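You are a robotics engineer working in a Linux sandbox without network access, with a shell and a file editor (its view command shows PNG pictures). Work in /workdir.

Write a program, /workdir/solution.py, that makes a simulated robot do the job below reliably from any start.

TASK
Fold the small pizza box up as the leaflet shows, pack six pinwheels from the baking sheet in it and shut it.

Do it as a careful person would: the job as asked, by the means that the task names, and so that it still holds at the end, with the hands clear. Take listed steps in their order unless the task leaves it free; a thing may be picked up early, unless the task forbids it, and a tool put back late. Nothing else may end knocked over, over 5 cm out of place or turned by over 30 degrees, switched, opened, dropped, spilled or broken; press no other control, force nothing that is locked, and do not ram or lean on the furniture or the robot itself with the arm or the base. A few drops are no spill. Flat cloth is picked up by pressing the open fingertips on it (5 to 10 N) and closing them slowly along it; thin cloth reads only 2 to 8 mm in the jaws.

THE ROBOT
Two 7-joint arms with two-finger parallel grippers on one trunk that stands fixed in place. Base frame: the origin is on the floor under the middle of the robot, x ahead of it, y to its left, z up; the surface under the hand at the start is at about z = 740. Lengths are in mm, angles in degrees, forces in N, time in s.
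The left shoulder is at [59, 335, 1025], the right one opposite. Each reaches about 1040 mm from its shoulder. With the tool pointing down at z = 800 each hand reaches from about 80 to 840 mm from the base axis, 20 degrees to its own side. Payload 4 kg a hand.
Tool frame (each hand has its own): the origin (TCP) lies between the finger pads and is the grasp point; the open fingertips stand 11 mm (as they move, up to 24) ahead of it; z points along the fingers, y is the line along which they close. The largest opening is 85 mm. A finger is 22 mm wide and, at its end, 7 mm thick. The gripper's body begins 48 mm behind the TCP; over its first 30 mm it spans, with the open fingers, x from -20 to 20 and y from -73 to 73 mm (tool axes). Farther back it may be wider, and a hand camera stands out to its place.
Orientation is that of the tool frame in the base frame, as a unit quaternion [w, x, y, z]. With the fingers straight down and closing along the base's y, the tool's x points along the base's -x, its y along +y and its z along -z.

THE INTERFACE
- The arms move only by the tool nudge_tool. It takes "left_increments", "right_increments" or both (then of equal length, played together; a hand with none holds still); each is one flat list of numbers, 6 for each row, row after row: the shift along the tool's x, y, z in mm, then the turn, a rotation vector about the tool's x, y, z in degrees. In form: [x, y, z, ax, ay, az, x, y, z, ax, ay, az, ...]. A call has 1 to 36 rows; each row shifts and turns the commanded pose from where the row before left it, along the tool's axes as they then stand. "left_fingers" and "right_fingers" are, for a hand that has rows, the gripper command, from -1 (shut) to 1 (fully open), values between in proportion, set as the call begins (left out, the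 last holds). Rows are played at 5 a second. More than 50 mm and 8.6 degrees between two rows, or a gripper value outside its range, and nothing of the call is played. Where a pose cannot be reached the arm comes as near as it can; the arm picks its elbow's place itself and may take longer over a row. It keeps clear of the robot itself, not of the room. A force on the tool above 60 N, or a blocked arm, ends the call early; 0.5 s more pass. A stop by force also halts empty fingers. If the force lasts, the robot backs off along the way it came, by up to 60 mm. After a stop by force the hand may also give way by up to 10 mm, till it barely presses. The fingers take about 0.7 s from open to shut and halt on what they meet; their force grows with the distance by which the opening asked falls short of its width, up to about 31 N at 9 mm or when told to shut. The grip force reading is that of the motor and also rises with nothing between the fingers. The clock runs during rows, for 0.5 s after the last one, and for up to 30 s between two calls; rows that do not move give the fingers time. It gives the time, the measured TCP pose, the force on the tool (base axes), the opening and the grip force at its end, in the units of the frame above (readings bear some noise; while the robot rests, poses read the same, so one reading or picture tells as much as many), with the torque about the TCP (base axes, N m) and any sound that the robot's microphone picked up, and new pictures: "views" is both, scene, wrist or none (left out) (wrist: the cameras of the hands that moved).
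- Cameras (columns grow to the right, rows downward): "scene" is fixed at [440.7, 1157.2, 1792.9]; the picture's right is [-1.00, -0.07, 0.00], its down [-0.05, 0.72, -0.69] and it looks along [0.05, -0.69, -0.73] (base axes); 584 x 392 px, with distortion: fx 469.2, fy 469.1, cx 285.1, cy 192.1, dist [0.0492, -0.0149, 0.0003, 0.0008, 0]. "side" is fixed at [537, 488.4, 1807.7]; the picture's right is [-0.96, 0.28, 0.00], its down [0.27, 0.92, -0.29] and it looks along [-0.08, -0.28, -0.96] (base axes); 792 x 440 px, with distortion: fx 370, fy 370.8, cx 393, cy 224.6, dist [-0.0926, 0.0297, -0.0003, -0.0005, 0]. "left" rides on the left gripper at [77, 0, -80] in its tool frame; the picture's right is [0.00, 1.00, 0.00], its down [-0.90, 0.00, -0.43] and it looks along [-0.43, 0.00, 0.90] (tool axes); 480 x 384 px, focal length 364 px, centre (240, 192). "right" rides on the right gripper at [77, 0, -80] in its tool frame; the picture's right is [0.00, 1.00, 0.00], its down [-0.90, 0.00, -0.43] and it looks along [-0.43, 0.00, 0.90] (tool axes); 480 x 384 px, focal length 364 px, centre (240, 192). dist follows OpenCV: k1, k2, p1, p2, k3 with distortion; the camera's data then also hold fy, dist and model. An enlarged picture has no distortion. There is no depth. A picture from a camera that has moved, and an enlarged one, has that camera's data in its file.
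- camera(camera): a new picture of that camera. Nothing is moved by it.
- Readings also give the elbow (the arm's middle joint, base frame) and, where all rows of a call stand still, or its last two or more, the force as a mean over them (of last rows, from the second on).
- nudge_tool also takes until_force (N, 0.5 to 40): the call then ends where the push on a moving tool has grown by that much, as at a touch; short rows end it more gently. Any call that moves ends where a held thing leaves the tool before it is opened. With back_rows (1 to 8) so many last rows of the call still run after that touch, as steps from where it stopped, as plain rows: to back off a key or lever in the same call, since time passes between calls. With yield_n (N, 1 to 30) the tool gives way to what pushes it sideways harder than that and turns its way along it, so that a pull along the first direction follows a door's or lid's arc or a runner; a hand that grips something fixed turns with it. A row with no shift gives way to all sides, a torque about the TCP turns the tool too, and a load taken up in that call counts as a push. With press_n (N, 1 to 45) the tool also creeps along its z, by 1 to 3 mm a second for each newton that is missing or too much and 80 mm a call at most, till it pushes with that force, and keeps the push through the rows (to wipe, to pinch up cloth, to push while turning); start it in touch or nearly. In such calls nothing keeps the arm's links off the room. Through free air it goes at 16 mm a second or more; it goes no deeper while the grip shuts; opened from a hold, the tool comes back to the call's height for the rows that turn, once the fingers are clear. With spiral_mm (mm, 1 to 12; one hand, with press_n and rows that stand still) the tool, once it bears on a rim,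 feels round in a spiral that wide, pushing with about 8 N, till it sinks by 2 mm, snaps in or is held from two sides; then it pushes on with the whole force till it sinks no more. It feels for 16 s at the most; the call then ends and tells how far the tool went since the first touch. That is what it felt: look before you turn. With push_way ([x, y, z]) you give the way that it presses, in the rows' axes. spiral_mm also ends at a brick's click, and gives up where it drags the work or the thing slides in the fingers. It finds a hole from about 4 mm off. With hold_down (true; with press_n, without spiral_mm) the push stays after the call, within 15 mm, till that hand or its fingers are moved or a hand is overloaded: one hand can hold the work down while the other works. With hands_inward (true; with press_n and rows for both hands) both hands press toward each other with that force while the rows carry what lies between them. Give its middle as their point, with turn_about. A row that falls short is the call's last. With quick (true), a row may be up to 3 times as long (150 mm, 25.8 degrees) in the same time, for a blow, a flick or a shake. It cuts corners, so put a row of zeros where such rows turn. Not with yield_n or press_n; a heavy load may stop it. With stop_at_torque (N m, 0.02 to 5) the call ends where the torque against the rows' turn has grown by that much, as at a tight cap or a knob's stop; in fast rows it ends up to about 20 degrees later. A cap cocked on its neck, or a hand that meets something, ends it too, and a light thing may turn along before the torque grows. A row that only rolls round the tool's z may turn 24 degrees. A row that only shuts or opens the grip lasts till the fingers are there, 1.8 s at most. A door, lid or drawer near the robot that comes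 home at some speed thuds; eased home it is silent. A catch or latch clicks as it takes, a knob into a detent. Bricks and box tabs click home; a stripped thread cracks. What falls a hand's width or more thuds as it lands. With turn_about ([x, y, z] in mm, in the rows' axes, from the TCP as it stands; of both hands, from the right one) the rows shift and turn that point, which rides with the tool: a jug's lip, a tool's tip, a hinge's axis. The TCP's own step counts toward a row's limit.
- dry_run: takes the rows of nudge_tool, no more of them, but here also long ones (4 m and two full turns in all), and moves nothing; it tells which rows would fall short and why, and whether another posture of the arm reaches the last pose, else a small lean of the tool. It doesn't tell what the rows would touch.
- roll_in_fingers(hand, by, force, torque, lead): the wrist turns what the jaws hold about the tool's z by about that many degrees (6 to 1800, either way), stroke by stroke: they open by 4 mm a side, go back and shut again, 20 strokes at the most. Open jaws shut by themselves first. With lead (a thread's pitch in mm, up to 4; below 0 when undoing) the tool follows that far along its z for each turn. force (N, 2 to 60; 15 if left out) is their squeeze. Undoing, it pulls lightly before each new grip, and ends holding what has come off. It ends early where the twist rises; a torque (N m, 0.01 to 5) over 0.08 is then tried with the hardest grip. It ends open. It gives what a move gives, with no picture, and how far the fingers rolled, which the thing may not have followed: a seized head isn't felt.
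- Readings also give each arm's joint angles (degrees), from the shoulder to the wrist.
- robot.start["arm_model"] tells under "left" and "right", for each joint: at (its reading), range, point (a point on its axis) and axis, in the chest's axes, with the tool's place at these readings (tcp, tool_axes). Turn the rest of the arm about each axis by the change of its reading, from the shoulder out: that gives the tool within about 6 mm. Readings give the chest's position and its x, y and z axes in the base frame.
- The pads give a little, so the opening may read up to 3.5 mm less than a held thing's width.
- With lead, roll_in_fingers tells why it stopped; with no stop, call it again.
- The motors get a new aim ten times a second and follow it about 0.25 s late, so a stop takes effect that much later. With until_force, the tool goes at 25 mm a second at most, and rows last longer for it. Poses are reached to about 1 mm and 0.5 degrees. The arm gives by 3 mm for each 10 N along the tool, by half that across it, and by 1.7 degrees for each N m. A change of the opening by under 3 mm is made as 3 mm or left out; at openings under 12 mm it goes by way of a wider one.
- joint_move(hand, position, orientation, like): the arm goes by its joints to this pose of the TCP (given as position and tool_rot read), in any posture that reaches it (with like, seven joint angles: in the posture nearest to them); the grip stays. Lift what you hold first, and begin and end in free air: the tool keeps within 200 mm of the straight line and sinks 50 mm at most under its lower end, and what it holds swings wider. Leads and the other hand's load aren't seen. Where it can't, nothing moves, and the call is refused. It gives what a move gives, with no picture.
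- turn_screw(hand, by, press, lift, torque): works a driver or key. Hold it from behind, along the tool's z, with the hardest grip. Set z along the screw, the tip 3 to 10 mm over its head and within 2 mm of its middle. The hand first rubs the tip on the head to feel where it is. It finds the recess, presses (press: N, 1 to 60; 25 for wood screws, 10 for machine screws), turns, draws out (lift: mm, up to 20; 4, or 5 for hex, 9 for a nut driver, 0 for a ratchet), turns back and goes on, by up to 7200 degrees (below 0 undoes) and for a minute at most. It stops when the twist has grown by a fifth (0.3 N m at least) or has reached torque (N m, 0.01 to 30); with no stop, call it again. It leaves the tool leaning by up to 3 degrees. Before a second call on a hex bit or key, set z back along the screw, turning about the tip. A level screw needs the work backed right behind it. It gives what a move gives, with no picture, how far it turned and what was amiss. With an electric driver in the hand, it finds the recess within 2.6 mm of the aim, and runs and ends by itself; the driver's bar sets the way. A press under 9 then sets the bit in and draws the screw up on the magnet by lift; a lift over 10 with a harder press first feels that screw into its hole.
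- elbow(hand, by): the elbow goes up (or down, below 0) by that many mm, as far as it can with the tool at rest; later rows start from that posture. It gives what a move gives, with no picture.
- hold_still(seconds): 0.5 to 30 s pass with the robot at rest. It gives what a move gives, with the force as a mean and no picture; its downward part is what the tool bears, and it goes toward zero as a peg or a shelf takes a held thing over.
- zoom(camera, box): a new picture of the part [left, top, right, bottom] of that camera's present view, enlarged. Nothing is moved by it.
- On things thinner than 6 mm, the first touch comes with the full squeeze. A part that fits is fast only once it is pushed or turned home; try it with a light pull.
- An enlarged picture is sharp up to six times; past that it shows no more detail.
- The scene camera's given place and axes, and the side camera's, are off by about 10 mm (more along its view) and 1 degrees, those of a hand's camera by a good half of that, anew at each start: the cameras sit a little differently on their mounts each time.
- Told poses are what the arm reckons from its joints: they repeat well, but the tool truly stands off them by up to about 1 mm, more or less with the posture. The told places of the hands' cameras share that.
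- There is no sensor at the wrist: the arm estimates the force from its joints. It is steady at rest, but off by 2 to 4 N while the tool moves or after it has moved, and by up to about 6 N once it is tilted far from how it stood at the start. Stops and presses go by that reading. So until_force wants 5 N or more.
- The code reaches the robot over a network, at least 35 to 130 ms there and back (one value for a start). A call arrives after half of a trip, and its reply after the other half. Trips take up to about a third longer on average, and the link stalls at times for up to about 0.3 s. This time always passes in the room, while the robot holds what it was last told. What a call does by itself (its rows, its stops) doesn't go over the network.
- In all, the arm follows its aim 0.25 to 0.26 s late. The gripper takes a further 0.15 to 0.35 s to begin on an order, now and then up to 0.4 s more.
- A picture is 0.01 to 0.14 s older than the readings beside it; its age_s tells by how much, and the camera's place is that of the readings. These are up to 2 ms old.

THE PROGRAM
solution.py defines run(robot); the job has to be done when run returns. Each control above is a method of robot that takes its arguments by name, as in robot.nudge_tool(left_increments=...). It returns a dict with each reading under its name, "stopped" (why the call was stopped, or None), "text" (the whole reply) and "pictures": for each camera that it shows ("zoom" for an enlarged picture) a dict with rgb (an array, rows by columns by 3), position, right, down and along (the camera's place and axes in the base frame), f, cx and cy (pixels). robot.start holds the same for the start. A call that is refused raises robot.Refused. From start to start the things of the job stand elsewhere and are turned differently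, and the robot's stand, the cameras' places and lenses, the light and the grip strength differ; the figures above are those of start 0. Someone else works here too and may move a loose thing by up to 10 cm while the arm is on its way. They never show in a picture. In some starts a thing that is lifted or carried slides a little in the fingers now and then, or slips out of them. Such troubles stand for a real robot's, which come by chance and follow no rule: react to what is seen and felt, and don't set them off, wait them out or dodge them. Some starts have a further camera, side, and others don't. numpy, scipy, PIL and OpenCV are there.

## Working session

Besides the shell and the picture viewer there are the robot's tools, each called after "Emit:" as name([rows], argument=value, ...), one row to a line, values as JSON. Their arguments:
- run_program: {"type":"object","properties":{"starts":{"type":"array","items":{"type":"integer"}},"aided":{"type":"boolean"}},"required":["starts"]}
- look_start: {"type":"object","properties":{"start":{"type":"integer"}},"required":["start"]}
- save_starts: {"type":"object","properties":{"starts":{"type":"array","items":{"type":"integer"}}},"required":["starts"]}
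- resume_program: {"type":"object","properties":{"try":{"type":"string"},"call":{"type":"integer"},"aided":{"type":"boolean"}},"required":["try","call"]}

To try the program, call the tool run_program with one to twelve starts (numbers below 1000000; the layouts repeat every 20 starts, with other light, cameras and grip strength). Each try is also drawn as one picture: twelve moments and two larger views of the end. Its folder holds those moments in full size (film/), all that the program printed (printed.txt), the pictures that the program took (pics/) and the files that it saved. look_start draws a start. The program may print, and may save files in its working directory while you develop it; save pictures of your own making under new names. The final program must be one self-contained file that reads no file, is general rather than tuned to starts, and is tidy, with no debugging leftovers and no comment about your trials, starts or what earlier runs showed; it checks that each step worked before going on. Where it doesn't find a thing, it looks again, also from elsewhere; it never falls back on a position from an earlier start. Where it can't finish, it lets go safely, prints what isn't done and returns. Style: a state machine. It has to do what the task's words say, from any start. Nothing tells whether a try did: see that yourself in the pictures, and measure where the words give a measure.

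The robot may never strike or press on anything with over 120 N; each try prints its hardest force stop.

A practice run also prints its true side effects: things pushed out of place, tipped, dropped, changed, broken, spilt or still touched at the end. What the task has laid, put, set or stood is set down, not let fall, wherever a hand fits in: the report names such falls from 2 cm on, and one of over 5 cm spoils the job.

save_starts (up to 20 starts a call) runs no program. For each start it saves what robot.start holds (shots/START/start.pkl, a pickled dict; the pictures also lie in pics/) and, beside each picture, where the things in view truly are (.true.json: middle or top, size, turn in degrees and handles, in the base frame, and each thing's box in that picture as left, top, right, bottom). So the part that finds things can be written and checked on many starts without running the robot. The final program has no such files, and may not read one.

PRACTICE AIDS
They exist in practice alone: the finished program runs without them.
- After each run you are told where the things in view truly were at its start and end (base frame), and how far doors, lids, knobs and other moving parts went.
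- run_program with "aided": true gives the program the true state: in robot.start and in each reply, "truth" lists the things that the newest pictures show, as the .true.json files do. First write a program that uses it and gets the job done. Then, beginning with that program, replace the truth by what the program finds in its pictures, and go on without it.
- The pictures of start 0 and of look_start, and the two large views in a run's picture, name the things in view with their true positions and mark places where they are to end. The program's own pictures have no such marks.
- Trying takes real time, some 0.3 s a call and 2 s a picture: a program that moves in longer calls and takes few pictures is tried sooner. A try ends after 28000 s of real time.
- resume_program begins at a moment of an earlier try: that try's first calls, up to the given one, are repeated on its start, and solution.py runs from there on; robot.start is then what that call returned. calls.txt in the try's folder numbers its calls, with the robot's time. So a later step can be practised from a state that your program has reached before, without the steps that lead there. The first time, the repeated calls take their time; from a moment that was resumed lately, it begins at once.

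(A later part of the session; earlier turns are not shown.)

```bash
cd /workdir; cat src/p1b_table.py src/p1c_food.py src/p2_hands.py
```

```text
# ---------------------------------------------------------------- seeing the table

MAP_CORNER, MAP_SHAPE, MAP_STEP = vec(120, -300), (160, 240), 5.0


def room_on_table(views, box):
    """A map of the distance to whatever is neither bare table nor blank, and the x of the table's near edge."""
    cells = MAP_CORNER + MAP_STEP * np.indices(MAP_SHAPE).reshape(2, -1).T
    points = np.column_stack([cells, np.full(len(cells), box.frame.z)])
    bare = np.zeros(len(cells), bool)
    for view in views:
        pixels = view.project(points)
        red, green, blue = read(view.rgb, pixels).T
        bare |= view.shows(pixels) & (green > 1.07 * red) & (green > blue) & (green > 20)
    bare = cv2.morphologyEx(bare.reshape(MAP_SHAPE).astype(np.uint8), cv2.MORPH_OPEN, np.ones((3, 3)))
    flat = box.frame.local(points)[:, :2]
    blank = np.any([inside(flat, panel.outline) for panel in BLANK.values()], axis=0).reshape(MAP_SHAPE)
    blank = cv2.dilate(blank.astype(np.uint8), np.ones((3, 3)))
    edge = np.argmax(bare.sum(axis=1) >= 8)
    blank[:edge] = 0
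    free = cv2.morphologyEx(bare | blank, cv2.MORPH_CLOSE, np.ones((3, 3)))
    room = cv2.distanceTransform(free, cv2.DIST_L2, 3) - cv2.distanceTransform(1 - free, cv2.DIST_L2, 3)
    return MAP_STEP * room, MAP_CORNER[0] + MAP_STEP * edge


OUTLINE_NEEDS = np.column_stack([EDGE_POINT[::6, :2], np.full(len(EDGE_POINT[::6]), 8)])
WORK_NEEDS = np.array([(-165, 0, 12), (-146, -150, 5), (-146, 150, 5), (-135, 320, 0), (-80, 384, 5), (80, 384, 10),
                       *[(u, -207, 18) for u in range(-90, 91, 30)], (0, -220, 20), (146, -156, 18),
                       *[(175, v, 30) for v in range(-160, 161, 40)], *[(150, v, 25) for v in range(200, 341, 35)]])


def crowding(room, frame, needs):
    """How far the room falls short of the needs: rows of (u, v, clearance) in this frame."""
    cells = (frame.world(needs * vec(1, 1, 0))[:, :2] - MAP_CORNER) / MAP_STEP
    lack = np.maximum(needs[:, 2] - read(room, cells[:, ::-1] + 0.5), 0)
    return (lack.max() / 4) ** 2 + np.sum((lack / 12) ** 2)


def place_cost(room, frame):
    """How badly the blank would lie here, for the arms' reach and for the room that the hands need."""
    awkward = ((frame.x - 455) / 30) ** 2 + ((frame.y - 185) / 45) ** 2 + (frame.yaw / 5) ** 2
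    return awkward + crowding(room, frame, WORK_NEEDS)


def places(yaws):
    return (Frame(x, y, yaw) for x in range(380, 601, 5) for y in range(80, 331, 10) for yaw in yaws)


def best_place(room):
    return min(places(range(-12, 13, 3)), key=lambda frame: place_cost(room, frame))


def turning_place(room, start, goal):
    """A place on the way at which the blank has room to turn to the goal's yaw."""
    def cost(frame):
        ways = [math.hypot(frame.x - end.x, frame.y - end.y) for end in (start, goal)]
        return (ways[0] / 60 + ways[1] / 90 + ((frame.x - 470) / 60) ** 2
                + max(crowding(room, replace(frame, yaw=yaw), OUTLINE_NEEDS)
                      for yaw in np.linspace(start.yaw, goal.yaw, 4)))

    return min([start, *places([start.yaw])], key=cost)


# ---------------------------------------------------------------- seeing the pinwheels

PINWHEEL_HEIGHT, PINWHEEL_RADIUS = 23.0, 22.0
SHEET_FLOOR, BOX_FLOOR = 4.0, 3.0
PINWHEEL_Z = SHEET_FLOOR + PINWHEEL_HEIGHT / 2


def patch(middle, half, step):
    """A level square of points around this one."""
    offsets = step * (np.indices((2 * half + 1,) * 2).transpose(1, 2, 0) - half)
    return middle + np.dstack([offsets, np.zeros(offsets.shape[:2])])


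def dough_at(view, points):
    red, green, blue = np.moveaxis(read(view.rgb, view.project(points)), -1, 0)
    return (red > 1.6 * blue + 4) & (red > 1.12 * green)


def shows_spiral(view, middle):
    """Whether the pinwheel's upper face bears the red spiral; its underside is plain."""
    red, green, _ = np.moveaxis(read(view.rgb, view.project(patch(middle + 11 * UP, 10, 1.0))), -1, 0)
    return np.std(green / (red + 1)) > 0.035


def find_pinwheels(view, table_edge):
    """The middles of the round orange things on the table."""
    step = 1.5
    grid = patch(view.ground(view.centre, TABLE_Z + PINWHEEL_Z), 200, step)
    dough = cv2.morphologyEx(dough_at(view, grid).astype(np.uint8), cv2.MORPH_CLOSE, np.ones((3, 3)))
    depth = step * cv2.distanceTransform(dough, cv2.DIST_L2, 5) * (grid[..., 0] > table_edge)
    found = []
    while depth.max() > 0.7 * PINWHEEL_RADIUS:
        peak = np.unravel_index(depth.argmax(), depth.shape)
        middle, radius = grid[peak], depth[peak]
        depth[np.linalg.norm(grid - middle, axis=2) < 1.5 * radius] = 0
        for _ in range(3):
            apart = np.linalg.norm(grid - middle, axis=2)
            middle = grid[(apart < PINWHEEL_RADIUS + 5) & (dough > 0)].mean(axis=0)
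        if (radius < 1.35 * PINWHEEL_RADIUS and dough[abs(apart - PINWHEEL_RADIUS - 8) < 1].mean() < 0.55
                and view.shows(view.project(grid[apart < 14])).all()):
            found.append(middle)
    return found


# ---------------------------------------------------------------- moving the hands

TCP, TIP = vec(0, 0, 0), vec(0, 0, 24)      # points of the tool: its origin, and the tip of the shut fingers
WIDE = 85.0
DOWN = np.diag([-1.0, 1.0, -1.0])


def orientation(attitude):
    return turned((-attitude[1], attitude[0], 0)) @ about_z(attitude[2]) @ DOWN


def attitude_of(rotation, near_roll):
    back = -rotation[:, 2]
    level = math.hypot(back[0], back[1])
    lean = back[:2] * math.degrees(math.atan2(level, back[2])) / max(level, 1e-9)
    rolled = turned((lean[1], -lean[0], 0)) @ rotation @ DOWN
    return vec(*lean, near_roll + wrapped(math.degrees(math.atan2(rolled[1, 0], rolled[0, 0])) - near_roll))


def pose_along(point, forward, camera_side, near_roll):
    """The pose whose fingers point `forward`, with the camera toward `camera_side`."""
    z = unit(forward)
    x = unit(camera_side - z * (camera_side @ z))
    return vec(*point, *attitude_of(np.column_stack([x, np.cross(z, x), z]), near_roll))


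def shifted(pose, du=0.0, dv=0.0, dz=0.0):
    return vec(*pose) + vec(du, dv, dz, 0, 0, 0)


def tip_depth(gap):
    """How far the fingertips stand ahead of the TCP: they swing on an arc as they open."""
    return 24 - 0.935 * (56.9 - math.sqrt(57.15 ** 2 - (gap / 2 - 4.9) ** 2))


def pad_edge(gap, roll, toward):
    """The inner edge of the fingertip that stands on this side, as a point of the tool."""
    return vec(0, gap / 2 * np.sign((about_z(roll) @ V)[:2] @ toward), tip_depth(gap))


class Hands:
    """Moves both arms by poses given in `frame`, and keeps track of where they were sent."""

    def __init__(self, robot):
        self.robot, self.reply, self.frame = robot, robot.start, Frame()
        self.aim, self.holding, self.clicks = {}, set(), 0
        for hand in (LEFT, RIGHT):
            self.sync(hand, 0.0)

    def call(self, control, **arguments):
        try:
            reply = getattr(self.robot, control)(**arguments)
        except self.robot.Refused as refusal:
            raise Trouble(f"the robot refused a call ({refusal})") from None
        self.clicks += str(reply.get("heard")).count("click")
        self.reply = {**self.reply, **reply}
        return reply

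    # readings

    def tool(self, hand):
        w, x, y, z = self.reply[hand + "_tool_rot"]
        return vec(*self.reply[hand + "_position"]), Rotation.from_quat([x, y, z, w]).as_matrix()

    def measured(self, hand, point=TIP):
        position, rotation = self.tool(hand)
        return self.frame.local(position + rotation @ point)

    def force(self, hand):
        return vec(*self.reply[hand + "_force"]) @ about_z(self.frame.yaw)

    def gap(self, hand):
        return self.reply[hand + "_finger_gap"]

    def squeeze(self, hand):
        return self.reply[hand + "_finger_force"]

    def pose(self, hand, point=TIP):
        """The pose to which the hand was last sent."""
        position, attitude = self.aim[hand]
        return vec(*self.frame.local(position + orientation(attitude) @ point),
                   *(vec(*attitude[:2], 0) @ about_z(self.frame.yaw))[:2], attitude[2] - self.frame.yaw)

    def sync(self, hand, near_roll=None):
        """Take the measured pose as the commanded one, as after a stop or a press."""
        position, rotation = self.tool(hand)
        self.aim[hand] = position, attitude_of(rotation, self.aim[hand][1][2] if near_roll is None else near_roll)

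    def balls(self):
        """Balls that cover both arms."""
        balls = []
        for hand, sy in ((LEFT, 1), (RIGHT, -1)):
            position, rotation = self.tool(hand)
            half, depth = self.gap(hand) / 2, tip_depth(self.gap(hand))
            parts = [((0, 0, -z), 48) for z in range(75, 311, 30)]
            for s in (-1, 1):
                parts += [((0, s * (half + 4), depth - 6), 14), ((0, s * (half + 7), depth - 22), 16),
                          ((0, s * (half + 14), depth - 42), 22), ((0, s * (30 + half / 3), -50), 28)]
            balls += [(position + rotation @ vec(*at), radius) for at, radius in parts]
            balls.append((position + rotation @ vec(77, 0, -100), 32))
            wrist, elbow = position - 310 * rotation[:, 2], vec(*self.reply[hand + "_elbow"])
            for a, b in ((wrist, elbow), (elbow, vec(59, sy * 335, 1025))):
                balls += [(a + (b - a) * k / 8, 68) for k in range(9)]
        return balls

    # moves

    def rows(self, start, poses, point, step, turn):
        """Aims, each within a row of the last, that carry the tool's point straight through the poses."""
        at, attitude = start[0] + orientation(start[1]) @ point, start[1]
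        aims = []
        for pose in poses:
            goal = self.frame.world(pose[:3])
            final = about_z(self.frame.yaw) @ vec(*pose[3:5], 0) + vec(0, 0, pose[5] + self.frame.yaw)
            swing = 1.03 * np.linalg.norm(final - attitude)
            way = np.linalg.norm(goal - at) + math.radians(swing) * np.linalg.norm(point) / 2
            count = max(1, math.ceil(max(way / step, swing / turn)))
            for k in range(1, count + 1):
                between = attitude + (final - attitude) * k / count
                aims.append((at + (goal - at) * k / count - orientation(between) @ point, between))
            at, attitude = goal, final
        return aims

    def play(self, paths, gaps=None, contact=False, **options):
        """Play the aims of one or both hands.  Without `contact` they must be reached."""
        paths = {hand: list(path) for hand, path in paths.items()}
        options.update({hand + "_fingers": gap / 42.5 - 1 for hand, gap in (gaps or {}).items()})
        while any(paths.values()):
            count = min(36, max(map(len, paths.values())))
            for hand, path in paths.items():
                options[hand + "_increments"] = self.increments(hand, path, count)
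            stopped = self.call("nudge_tool", **options)["stopped"]
            if stopped:
                paths = self.after_stop(paths, stopped, options)
            else:
                paths = {hand: path[count:] for hand, path in paths.items()}
        for hand in paths:
            if not contact and np.linalg.norm(self.aim[hand][0] - self.tool(hand)[0]) > 15:
                raise Trouble(f"the {hand} hand did not get where it was sent")

    def increments(self, hand, path, count):
        numbers = []
        for k in range(count):
            position, rotation = self.aim[hand][0], orientation(self.aim[hand][1])
            self.aim[hand] = path[min(k, len(path) - 1)] if path else self.aim[hand]
            numbers += list((self.aim[hand][0] - position) @ rotation)
            numbers += list(Rotation.from_matrix(rotation.T @ orientation(self.aim[hand][1])).as_rotvec(degrees=True))
        return [float(number) for number in numbers]

    def after_stop(self, paths, why, options):
        """What is left to play after a call was stopped."""
        for hand in paths:
            self.sync(hand)
        if "held thing left" in why:
            row = int(re.search(r"row (\d+)", why).group(1))
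            left = {}
            for hand, path in paths.items():
                rest = path[min(row, len(path) - 1):] or [self.aim[hand]]
                left[hand] = [tuple(a + (b - a) * k / 3 for a, b in zip(self.aim[hand], rest[0]))
                              for k in (1, 2)] + rest
            return left
        if "until_force" not in options or "passed its limit" in why:
            raise Trouble(why)
        return {hand: [] for hand in paths}

    def move(self, hand, *poses, point=TIP, step=40, turn=8, gap=None, **options):
        self.play({hand: self.rows(self.aim[hand], poses, point, step, turn)},
                  None if gap is None else {hand: gap}, **options)

    def move_both(self, *pairs, step=10, turn=5):
        """Move the TCPs of both hands in step through (left, right) poses."""
        paths, ends = {LEFT: [], RIGHT: []}, dict(self.aim)
        for pair in pairs:
            parts = {hand: self.rows(ends[hand], [pose], TCP, step, turn) for hand, pose in zip(paths, pair)}
            count = max(map(len, parts.values()))
            for hand, part in parts.items():
                paths[hand] += [tuple(a + (b - a) * k / count for a, b in zip(ends[hand], part[-1]))
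                                for k in range(1, count + 1)]
                ends[hand] = part[-1]
        self.play(paths)

    def stay(self, hand, rows, **options):
        self.play({hand: [self.aim[hand]] * rows}, contact=True, **options)

    def grip(self, hand, gap, rows=4):
        self.stay(hand, rows, gaps={hand: gap})

    def release(self, hand, gap):
        self.grip(hand, gap)
        self.sync(hand)

    def wait(self, seconds):
        self.call("hold_still", seconds=seconds)

    def way(self, hand, direction):
        """A direction of the frame in the tool's axes."""
        return [float(x) for x in about_z(self.frame.yaw) @ vec(*direction) @ orientation(self.aim[hand][1])]

    def touch(self, hand, point=TIP, depth=15):
        """Go down till the point touches; gives its height there."""
        position, attitude = self.aim[hand]
        self.move(hand, shifted(self.pose(hand, point), dz=-depth), point=point, step=1.5, until_force=6)
        if not self.reply["stopped"]:
            raise Trouble(f"the {hand} hand felt nothing under it")
        self.aim[hand] = vec(*position[:2], self.aim[hand][0][2]), attitude
        return self.pose(hand, point)[2]

    def hold_down(self, hand, pose, force):
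        """Press the shut fingers on the card at this pose and leave them there."""
        self.move(hand, shifted(pose, dz=130), gap=0)
        self.move(hand, shifted(pose, dz=10), step=20)
        self.touch(hand, depth=22)
        self.holding.add(hand)
        self.stay(hand, 10, press_n=force, hold_down=True, push_way=self.way(hand, -UP))

    def lift(self, hand, height):
        """Rise straight up, out of any press, till the fingertips are at least this high."""
        if hand in self.holding:
            self.holding.discard(hand)
            self.move(hand, shifted(self.pose(hand), dz=60), step=15, contact=True)
            self.sync(hand)
        pose = self.pose(hand)
        if pose[2] < height:
            self.move(hand, shifted(pose, dz=height - pose[2]), step=30)
```

```bash
cd /workdir; cat src/p3_fold.py
```

```text
# ---------------------------------------------------------------- placing the blank

def slide_blank(hands, shift):
    """Draw the blank along under the left fingertips, which lag a little."""
    spot = vec(0, 70, 3, 0, 0, 180)
    hands.move(LEFT, shifted(spot, dz=60), gap=0)
    hands.move(LEFT, shifted(spot, dz=10), step=25)
    spot[2] = hands.touch(LEFT, depth=22)
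    hands.holding.add(LEFT)
    hands.move(LEFT, shifted(spot, *(1.1 * shift + 4 * unit(shift))), step=5, contact=True, press_n=12)
    hands.lift(LEFT, 130)


def turn_blank(hands, angle):
    """Push the end of the flap sideways: the blank swings about a point near the middle of its floor."""
    su, pivot = (NEAR if angle < 0 else FAR), vec(0, -20, 0)
    lean = 22 if su == NEAR else 0

    def at(a, off, z):
        point = pivot + about_z(a) @ (vec(su * (88 + off), 367, z) - pivot)
        return vec(*point, lean * cos(a), lean * sin(a), 270 + a)

    hands.move(LEFT, at(0, 12, 110), gap=0)
    hands.move(LEFT, at(0, 12, 12), step=25)
    z = hands.touch(LEFT, depth=20) - 0.5
    hands.move(LEFT, *[at(a, 0, z) for a in np.linspace(0, angle, 8)], step=8, contact=True)
    hands.move(LEFT, at(angle, 8, z + 6), at(angle, 8, 130), step=30)


# ---------------------------------------------------------------- folding strokes

def scoop(hands, hand, edge, outward, roll, push, rise, gap=60, clear=8):
    """Lift a flat edge off the table: press a pad against it and draw it up by friction.

    The other hand must hold the blank down.  Tells whether the edge came along.
    """
    edge, outward = vec(*edge), vec(*outward)
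    point = pad_edge(gap, roll, outward)

    def at(distance, z):
        return vec(*(edge + distance * outward), z, *(5 * outward), roll)

    def resistance():
        return hands.force(hand)[:2] @ outward

    def beyond():
        return (hands.measured(hand, point)[:2] - edge) @ outward

    hands.move(hand, at(clear, 110), point=point, gap=gap)
    hands.move(hand, at(clear, 7), point=point, step=20)
    table = hands.touch(hand, point)
    hands.move(hand, at(2, table - 1.5), point=point, step=2, contact=True)
    for force in (9, push):
        hands.stay(hand, 6, press_n=force, push_way=hands.way(hand, (*(-0.97 * outward), -0.25)))
    caught = beyond() > -12 and resistance() > push - 6
    if caught:
        hands.move(hand, shifted(hands.pose(hand, point), dz=rise + 3), point=point, step=1.2, contact=True,
                   press_n=push, push_way=hands.way(hand, (*-outward, 0)))
    back = max(8 - beyond(), 0) * outward + 0.35 * resistance() * outward
    hands.move(hand, shifted(hands.pose(hand, point), *back, 0 if caught else 10), point=point, step=8, contact=True)
    hands.sync(hand)
    return caught


def overfold(hands, hand, hinge, outward, length, roll, angle, lean, dwell, first=12):
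    """Slip a fingertip under a raised edge and fold its panel to `angle`, so that the crease takes a set."""
    hinge, outward, lean, gap = vec(*hinge), vec(*outward), vec(*lean), 60
    point = pad_edge(gap, roll, outward)

    def at(distance, z, leaning=0.0):
        return vec(*(hinge + distance * outward), z, *(5 * outward + leaning * lean), roll)

    def bearing(a):
        leaning = np.clip((a - 70) / 50, 0, 1)
        if a < 80:
            return at(length * cos(a) + HALF_CARD * sin(a) - 5 * (80 - a) / 70,
                      max(2, HALF_CARD + length * sin(a) - 12), leaning)
        return at((length - 12) * cos(a) + HALF_CARD * sin(a),
                  (length - 12) * sin(a) + HALF_CARD * (1 - cos(a)), leaning)

    if hands.pose(hand)[2] > 100:
        hands.move(hand, at(length + 8, 110), point=point, gap=gap)
    hands.move(hand, at(length + 8, 15), point=point, step=20, gap=gap)
    hands.move(hand, at(length + 8, 2), *map(bearing, [*range(first, angle, 7), angle]),
               point=point, step=8, contact=True)
    hands.wait(dwell)
    hands.move(hand, *map(bearing, range(angle - 12, int(0.55 * angle) - 12, -12)), point=point, step=12)
    clear = shifted(hands.pose(hand, point), *(4 * outward))
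    hands.move(hand, clear, shifted(clear, dz=70), point=point)


def fold_ear(hands, hand, su, sv, attitude, side_angle, angle, dwell):
    """Circle the hinge of a standing side's ear with the shut fingers."""
    hinge = vec(su * (SIDE_HINGE + 28 * cos(side_angle) / sin(side_angle)), sv * EAR_HINGE)

    def at(a, off=0, z=16):
        along, outward = vec(-su * sin(a), sv * cos(a)), vec(su * cos(a), sv * sin(a))
        wide, thick = abs(outward @ about_z(attitude[2])[:2, :2])
        half = max(11 * wide + 6.5 * thick, 6.5 * wide + 13 * thick)
        return vec(*(hinge + 40 * along + (HALF_CARD + half + off) * outward), z, *attitude)

    hands.move(hand, at(0, 8, 110), gap=0)
    hands.move(hand, at(0, 8), step=25)
    hands.move(hand, *map(at, [*range(0, angle, 10), angle]), step=9)
    hands.wait(dwell)
    hands.move(hand, *map(at, range(angle - 15, 70, -15)), at(75, 3), at(75, 3, 100), step=16)


def straighten_side(hands, su):
    """Push a side past upright again: folding its ear draws it outward."""
    def at(distance, z):
        return vec(su * (SIDE_HINGE + distance), -70, z, 0, -5, -90)

    hands.move(RIGHT, at(28, 100), at(28, 38), at(12, 38), step=10)
    hands.wait(1)
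    hands.move(RIGHT, at(28, 38), at(28, 100), step=15)


def front_finger(gap):
    return pad_edge(gap, 0, vec(0, -1))


def at_front(v, z, lean):
    return vec(0, v, z, 0, lean, 0)


def raise_front_wall(hands):
    """Slip one finger under the front wall and stand it up; the other finger ends over the inner wall."""
    point, poses = front_finger(76), []
    for a in range(10, 90, 6):
        lean = min(45, 10 + 0.7 * max(0, a - 20))
        corner = vec(0, FRONT_HINGE, HALF_CARD) + 50 * heading(180 - a) + HALF_CARD * heading(270 - a)
        _, v, z = corner - 13 * heading(180 - max(a, 90 - lean)) + 4 * max(0, 1 - a / 60) * V
        poses.append(at_front(v, max(3, z), -lean))
    hands.move(RIGHT, at_front(-162, 20, -10), point=point, step=15, gap=76)
    hands.move(RIGHT, at_front(-160, 3, -10), *poses, at_front(-103, 37, -45), point=point, step=8)


def roll_inner_wall(hands):
    """Astride the front wall, roll the inner wall over the ears and down to the floor."""
    for gap in (62, 49, 36):
        hands.grip(RIGHT, gap, 3)
        hands.move(RIGHT, at_front(-103, 37, -45), point=front_finger(gap), step=4)
    hands.move(RIGHT, *[at_front(-103.5, z, lean) for z, lean in ((36, -37), (35, -29), (31, -21), (27, -11), (25, 0))],
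               point=front_finger(36), step=3, turn=3)
    hands.grip(RIGHT, 27, 3)
    hands.move(RIGHT, at_front(-103.5, 23, 0), at_front(-109, 23, 12), point=front_finger(27), turn=2)
    hands.grip(RIGHT, 0)
    for lean in (12, 8, 4, 0, -4):
        hands.move(RIGHT, at_front(-103.5 - 0.46 * max(lean, 0), 23, lean), point=front_finger(hands.gap(RIGHT)),
                   turn=1.5, contact=True)
        if lean < 12 and hands.gap(RIGHT) < 11:
            return
    raise Trouble("the inner wall did not go down")


def seat_tabs(hands):
    """Pinch the double wall and rock the hand, so that the inner pad draws the tabs into their slots."""
    point = front_finger(9.2)
    hands.release(RIGHT, 16)
    hands.move(RIGHT, at_front(-103.5, 19, 0), point=point, turn=3)
    hands.grip(RIGHT, 0, 5)
    hands.move(RIGHT, *[at_front(-103.5 - 0.3 * lean, 17, lean) for lean in (5, 10, 15)],
               point=point, turn=1.5, contact=True)
    hands.move(RIGHT, at_front(-103.5, 19, 0), point=point, turn=2, contact=True)


PINCH_Z = 23.0


def pinch_front(hands, hand, roll):
    """Take the locked front wall between the pads."""
    pose = vec(0, DOUBLE_WALL, PINCH_Z, 0, 0, roll)
    hands.move(hand, shifted(pose, dz=75), gap=36)
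    hands.move(hand, pose, step=15)
    hands.grip(hand, 0, 5)
    if not 6 < hands.gap(hand) < 13:
        raise Trouble("the front wall is not between the fingers")


def tip_tray(hands, slide):
    """Holding the front wall, stand the tray on its back edge: this folds the back wall, with the lid lying flat."""
    most = 88

    def at(tilt, moved):
        hinge = vec(0, BACK_HINGE - moved, HALF_CARD - 0.08 * min(tilt, 10))
        point = hinge - (BACK_HINGE - DOUBLE_WALL) * heading(-tilt) + (PINCH_Z - HALF_CARD) * heading(90 - tilt)
        return vec(*point, 0, tilt, 180)

    hands.move(LEFT, *[at(tilt, slide * tilt / most) for tilt in range(2, most + 1, 2)], step=10)
    hands.wait(4)
    hands.move(LEFT, *[at(tilt, slide) for tilt in range(most - 4, -1, -4)], step=16)


def lid_axes(wall, lid=0.0):
    """The lid's hinge, the way along the lid and the way out of its inner face."""
    return vec(0, BACK_HINGE, HALF_CARD) + WALL_HEIGHT * heading(wall), heading(wall + lid), heading(wall + lid + 90)


def twist_in_fork(hands, at, angle, dwell):
    """Turn the nearly shut fingers, a panel between them, along at(a), and let it spring back."""
    hands.grip(LEFT, 6, 5)
    hands.move(LEFT, *[at(a, a / angle) for a in range(12, angle + 1, 6)], turn=6)
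    hands.wait(dwell)
    rest = int(0.55 * angle)
    hands.move(LEFT, *[at(a, (a - rest) / (angle - rest)) for a in range(angle - 8, rest, -8)])
    hands.release(LEFT, 22)
    return rest


def fold_wing(hands, su, slope):
    """Fold a wing of the open lid, which rests at this slope."""
    roll = 180 if su == FAR else 0

    def at(a, lifted, along=150, out=27):
        hinge, length, face = lid_axes(slope + 11 * min(1, 3 * lifted))
        wing, tilt = su * cos(a) * U + sin(a) * face, 0.375 * a
        point = hinge + su * WING_HINGE * U + along * length + out * wing
        return pose_along(point, -cos(tilt) * length - sin(tilt) * wing, wing, roll - su * a)

    start = at(0, 0, 250)
    hands.move(LEFT, vec(*start[:2], 300, 0, 30, roll), start, gap=70)
    hands.move(LEFT, at(0, 0, 155), step=20)
    end = at(twist_in_fork(hands, at, 126, 5), 0, 210, 67)
    hands.move(LEFT, end, vec(*end[:2], 300, 0, 30, end[5]))


def fold_flap(hands, slope):
    """Fold the flap of the open lid, which rests at this slope."""
    def at(a, lowered, out=11):
        hinge, length, face = lid_axes(slope - 5 * min(1, 1.3 * lowered))
        flap = cos(a) * length + sin(a) * face
        return pose_along(hinge + LID_LENGTH * length + out * flap, -flap, U, 180)

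    start = at(10, 0, 80)
    hands.move(LEFT, vec(*start[:2], 300, 0, 30, 180), start, gap=70)
    hands.move(LEFT, at(10, 0, 16), step=20)
    hands.move(LEFT, at(twist_in_fork(hands, at, 120, 5), 0, 110))


# ---------------------------------------------------------------- packing

SPOTS = [(u, v) for v in (38, -30) for u in (55, 0, -55)]
GRASP_Z, HOVER_Z, OVER_WALL_Z = 32.0, 85.0, 92.0          # heights of the TCP


def reaching_lean(frame, *points):
    """The lean toward the robot with which the right hand reaches all these points."""
    farthest = max(np.linalg.norm(frame.world((*point[:2], 0))[:2] - vec(59, -335)) for point in points)
    return -float(np.clip((farthest - 650) / 3.5, 0, 20))


def free_roll(middle, others):
    """The roll at which the fingers fit best between other pinwheels and the box's walls."""
    def room(roll):
        fingers = [middle[:2] + (about_z(roll) @ vec(x, y, 0))[:2] for x in (-11, 11) for y in (-38, 38)]
        return min(8, *[np.linalg.norm(f - other[:2]) - PINWHEEL_RADIUS for f in fingers for other in others],
                   *[abs(abs(f).max() - 98) - 12 for f in fingers])

    return max((0, -30, -60, -90, -120, -150), key=room)


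def apart(a, b):
    return math.hypot(a[0] - b[0], a[1] - b[1])


def grip_gently(hands):
    """Close on soft food, a little more each time, till the fingers bear with a few newtons."""
    gap = 43.4
    while gap > 38:
        hands.grip(RIGHT, gap + 5, 2)
        hands.grip(RIGHT, gap, 3)
        if hands.squeeze(RIGHT) > 2.7:
            return
        gap -= min(1.1, (4.2 - hands.squeeze(RIGHT)) / 3.4)


def holds_food(hands):
    return hands.squeeze(RIGHT) > 0.6


# ---------------------------------------------------------------- shutting

def astride_corner(su, raised, lean, along, out=0.0, behind=0.0, gap=60):
    """One finger behind the lid, which is raised by this angle, and the other outside its wing."""
    hinge, length, face = lid_axes(min(raised, 90), max(raised - 90, 0))
    attitude = vec(*lean, 235 if su == FAR else -55)
    rotation = orientation(attitude)
    sy = np.sign(su * rotation[0, 1])
    inner, outer = ([rotation @ vec(x, side * gap / 2, tip_depth(gap)) for x in (-11, 11)] for side in (-sy, sy))
    inner, outer = max(inner, key=lambda p: p @ face), min(outer, key=lambda p: su * p[0])
    point = hinge + along * length - (HALF_CARD + behind) * face - inner
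    depth = (point + outer - hinge) @ face + behind
    point[0] = su * (WING_HINGE + HALF_CARD - depth * sin(7) + out) - outer[0]
    return vec(*point, *attitude)


def astride_flap(lid, flap, out=0.0, above=0.0, gap=36):
    """One finger on the lid and the other in front of its flap."""
    hinge, length, face = lid_axes(90, lid)
    attitude = vec(0, -15, 0)
    inner, outer = (orientation(attitude) @ vec(0, side * gap / 2, tip_depth(gap)) for side in (1, -1))
    front = sin(flap) * length - cos(flap) * face
    v, z = np.linalg.solve([face[1:], front[1:]], [(hinge - inner) @ face - HALF_CARD - above,
                                                   (hinge + LID_LENGTH * length - outer) @ front + HALF_CARD + out])
    return vec(0, v, z, *attitude)


def on_lid(lid, u, along, attitude):
    """The shut fingers resting on the lid."""
    hinge, length, face = lid_axes(90, lid)
    rotation = orientation(attitude)
    corner = max(rotation @ vec(x, y, 0) @ face for x in (-11, 11) for y in (-6.5, 6.5))
    return vec(*(hinge + u * U + along * length - (HALF_CARD + corner) * face - rotation @ TIP), *attitude)


def raise_lid(hands, slope):
    """Reach under the open lid with the left hand and stand it up."""
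    start = astride_corner(FAR, slope, (0, 55), 250, 30, 32)
    hands.move(LEFT, vec(100, 330, 300, 0, 20, 200), vec(*start[:2], 260, *start[3:]), start, point=TCP, gap=60)
    hands.move(LEFT, astride_corner(FAR, slope, (0, 55), 158, 30, 32), point=TCP, step=20)
    hands.move(LEFT, *[astride_corner(FAR, a, (8 * (a - 30) / 70, min(55, 81.6 - 0.72 * a)), 158, 22)
                       for a in np.linspace(slope + 1, 94, 17)], point=TCP, step=15)


def guide_wings(hands):
    """With a hand on each corner of the standing lid, press the wings in and lead them inside the sides."""
    def both(raised, out=0.0):
        k = np.clip((raised - 102) / 40, 0, 1)
        return (astride_corner(FAR, raised, (8, 8 - 8 * k), 158 - 30 * k, out),
                astride_corner(NEAR, raised, (-8, -14 - 10 * k), 158 - 30 * k, out))

    hands.move(RIGHT, vec(-150, 60, 330, -8, -14, -55), astride_corner(NEAR, 94, (-8, -14), 250, 25, 12),
               point=TCP, gap=60)
    hands.move(RIGHT, astride_corner(NEAR, 94, (-8, -14), 158, 25, 12), point=TCP, step=20)
    hands.move_both(both(94, 22), both(94), step=5)
    hands.move_both(*map(both, range(96, 151, 3)), both(150, 12))


def keep_lid_down(hands):
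    """Change the left hand's grip for one fingertip on the lid, then take the right hand off."""
    pose = on_lid(66, 40, 75, (8, 12, 270))
    hands.move(LEFT, shifted(hands.pose(LEFT), 5, 20, 60))
    hands.move(LEFT, shifted(pose, 0, 15, 50), shifted(pose, 0, 5, 10), point=TCP, gap=0)
    hands.move(LEFT, pose, point=TCP, step=3)
    hands.move(RIGHT, shifted(hands.pose(RIGHT), -5, 10, 70))


def take_flap(hands):
    """Set the right hand astride the lid's front edge, and the left behind the box so that it cannot slide."""
    start = astride_flap(62, 104, 12, 8)
    hands.move(RIGHT, shifted(start, 0, -10, 30), start, point=TCP, step=15, gap=36)
    hands.move(RIGHT, astride_flap(66, 104, 10), astride_flap(70, 104, 8), point=TCP, step=5)
    hands.move(LEFT, shifted(hands.pose(LEFT), 0, 20, 40), vec(0, 130, 100, 0, 0, 270))
    hands.move(LEFT, vec(0, 130, 30, 0, 0, 270), vec(0, 115, 30, 0, 0, 270),
               point=vec(0, 0, tip_depth(70)), step=20, gap=70)


def tuck_flap(hands):
    """Bend the flap in and lower the lid, so that the flap goes down behind the front wall."""
    hands.move(RIGHT, astride_flap(70, 106, -6), point=TCP, step=3)
    for lid in (74, 78, 80, 82):
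        hands.move(RIGHT, astride_flap(lid, 139 - lid / 2, -6), point=TCP, step=3)
        if hands.force(RIGHT)[2] > 14:
            raise Trouble("the flap stands on the front wall")
    hands.move(RIGHT, astride_flap(83, 95, 2), point=TCP, step=3)
    hands.move(RIGHT, astride_flap(83, 95, 2, 25), point=TCP, step=6)


def press_lid(hands):
    hands.move(RIGHT, vec(0, -60, 110, 0, 0, 0), gap=0)
    for lid in (80, 86, 88, 90, 91, 92):
        hands.move(RIGHT, on_lid(lid, 0, 165, (0, 0, 0)), point=TCP, step=4)
        if hands.force(RIGHT)[2] > 12:
            break
    hands.wait(8)
    hands.lift(RIGHT, 130)
```

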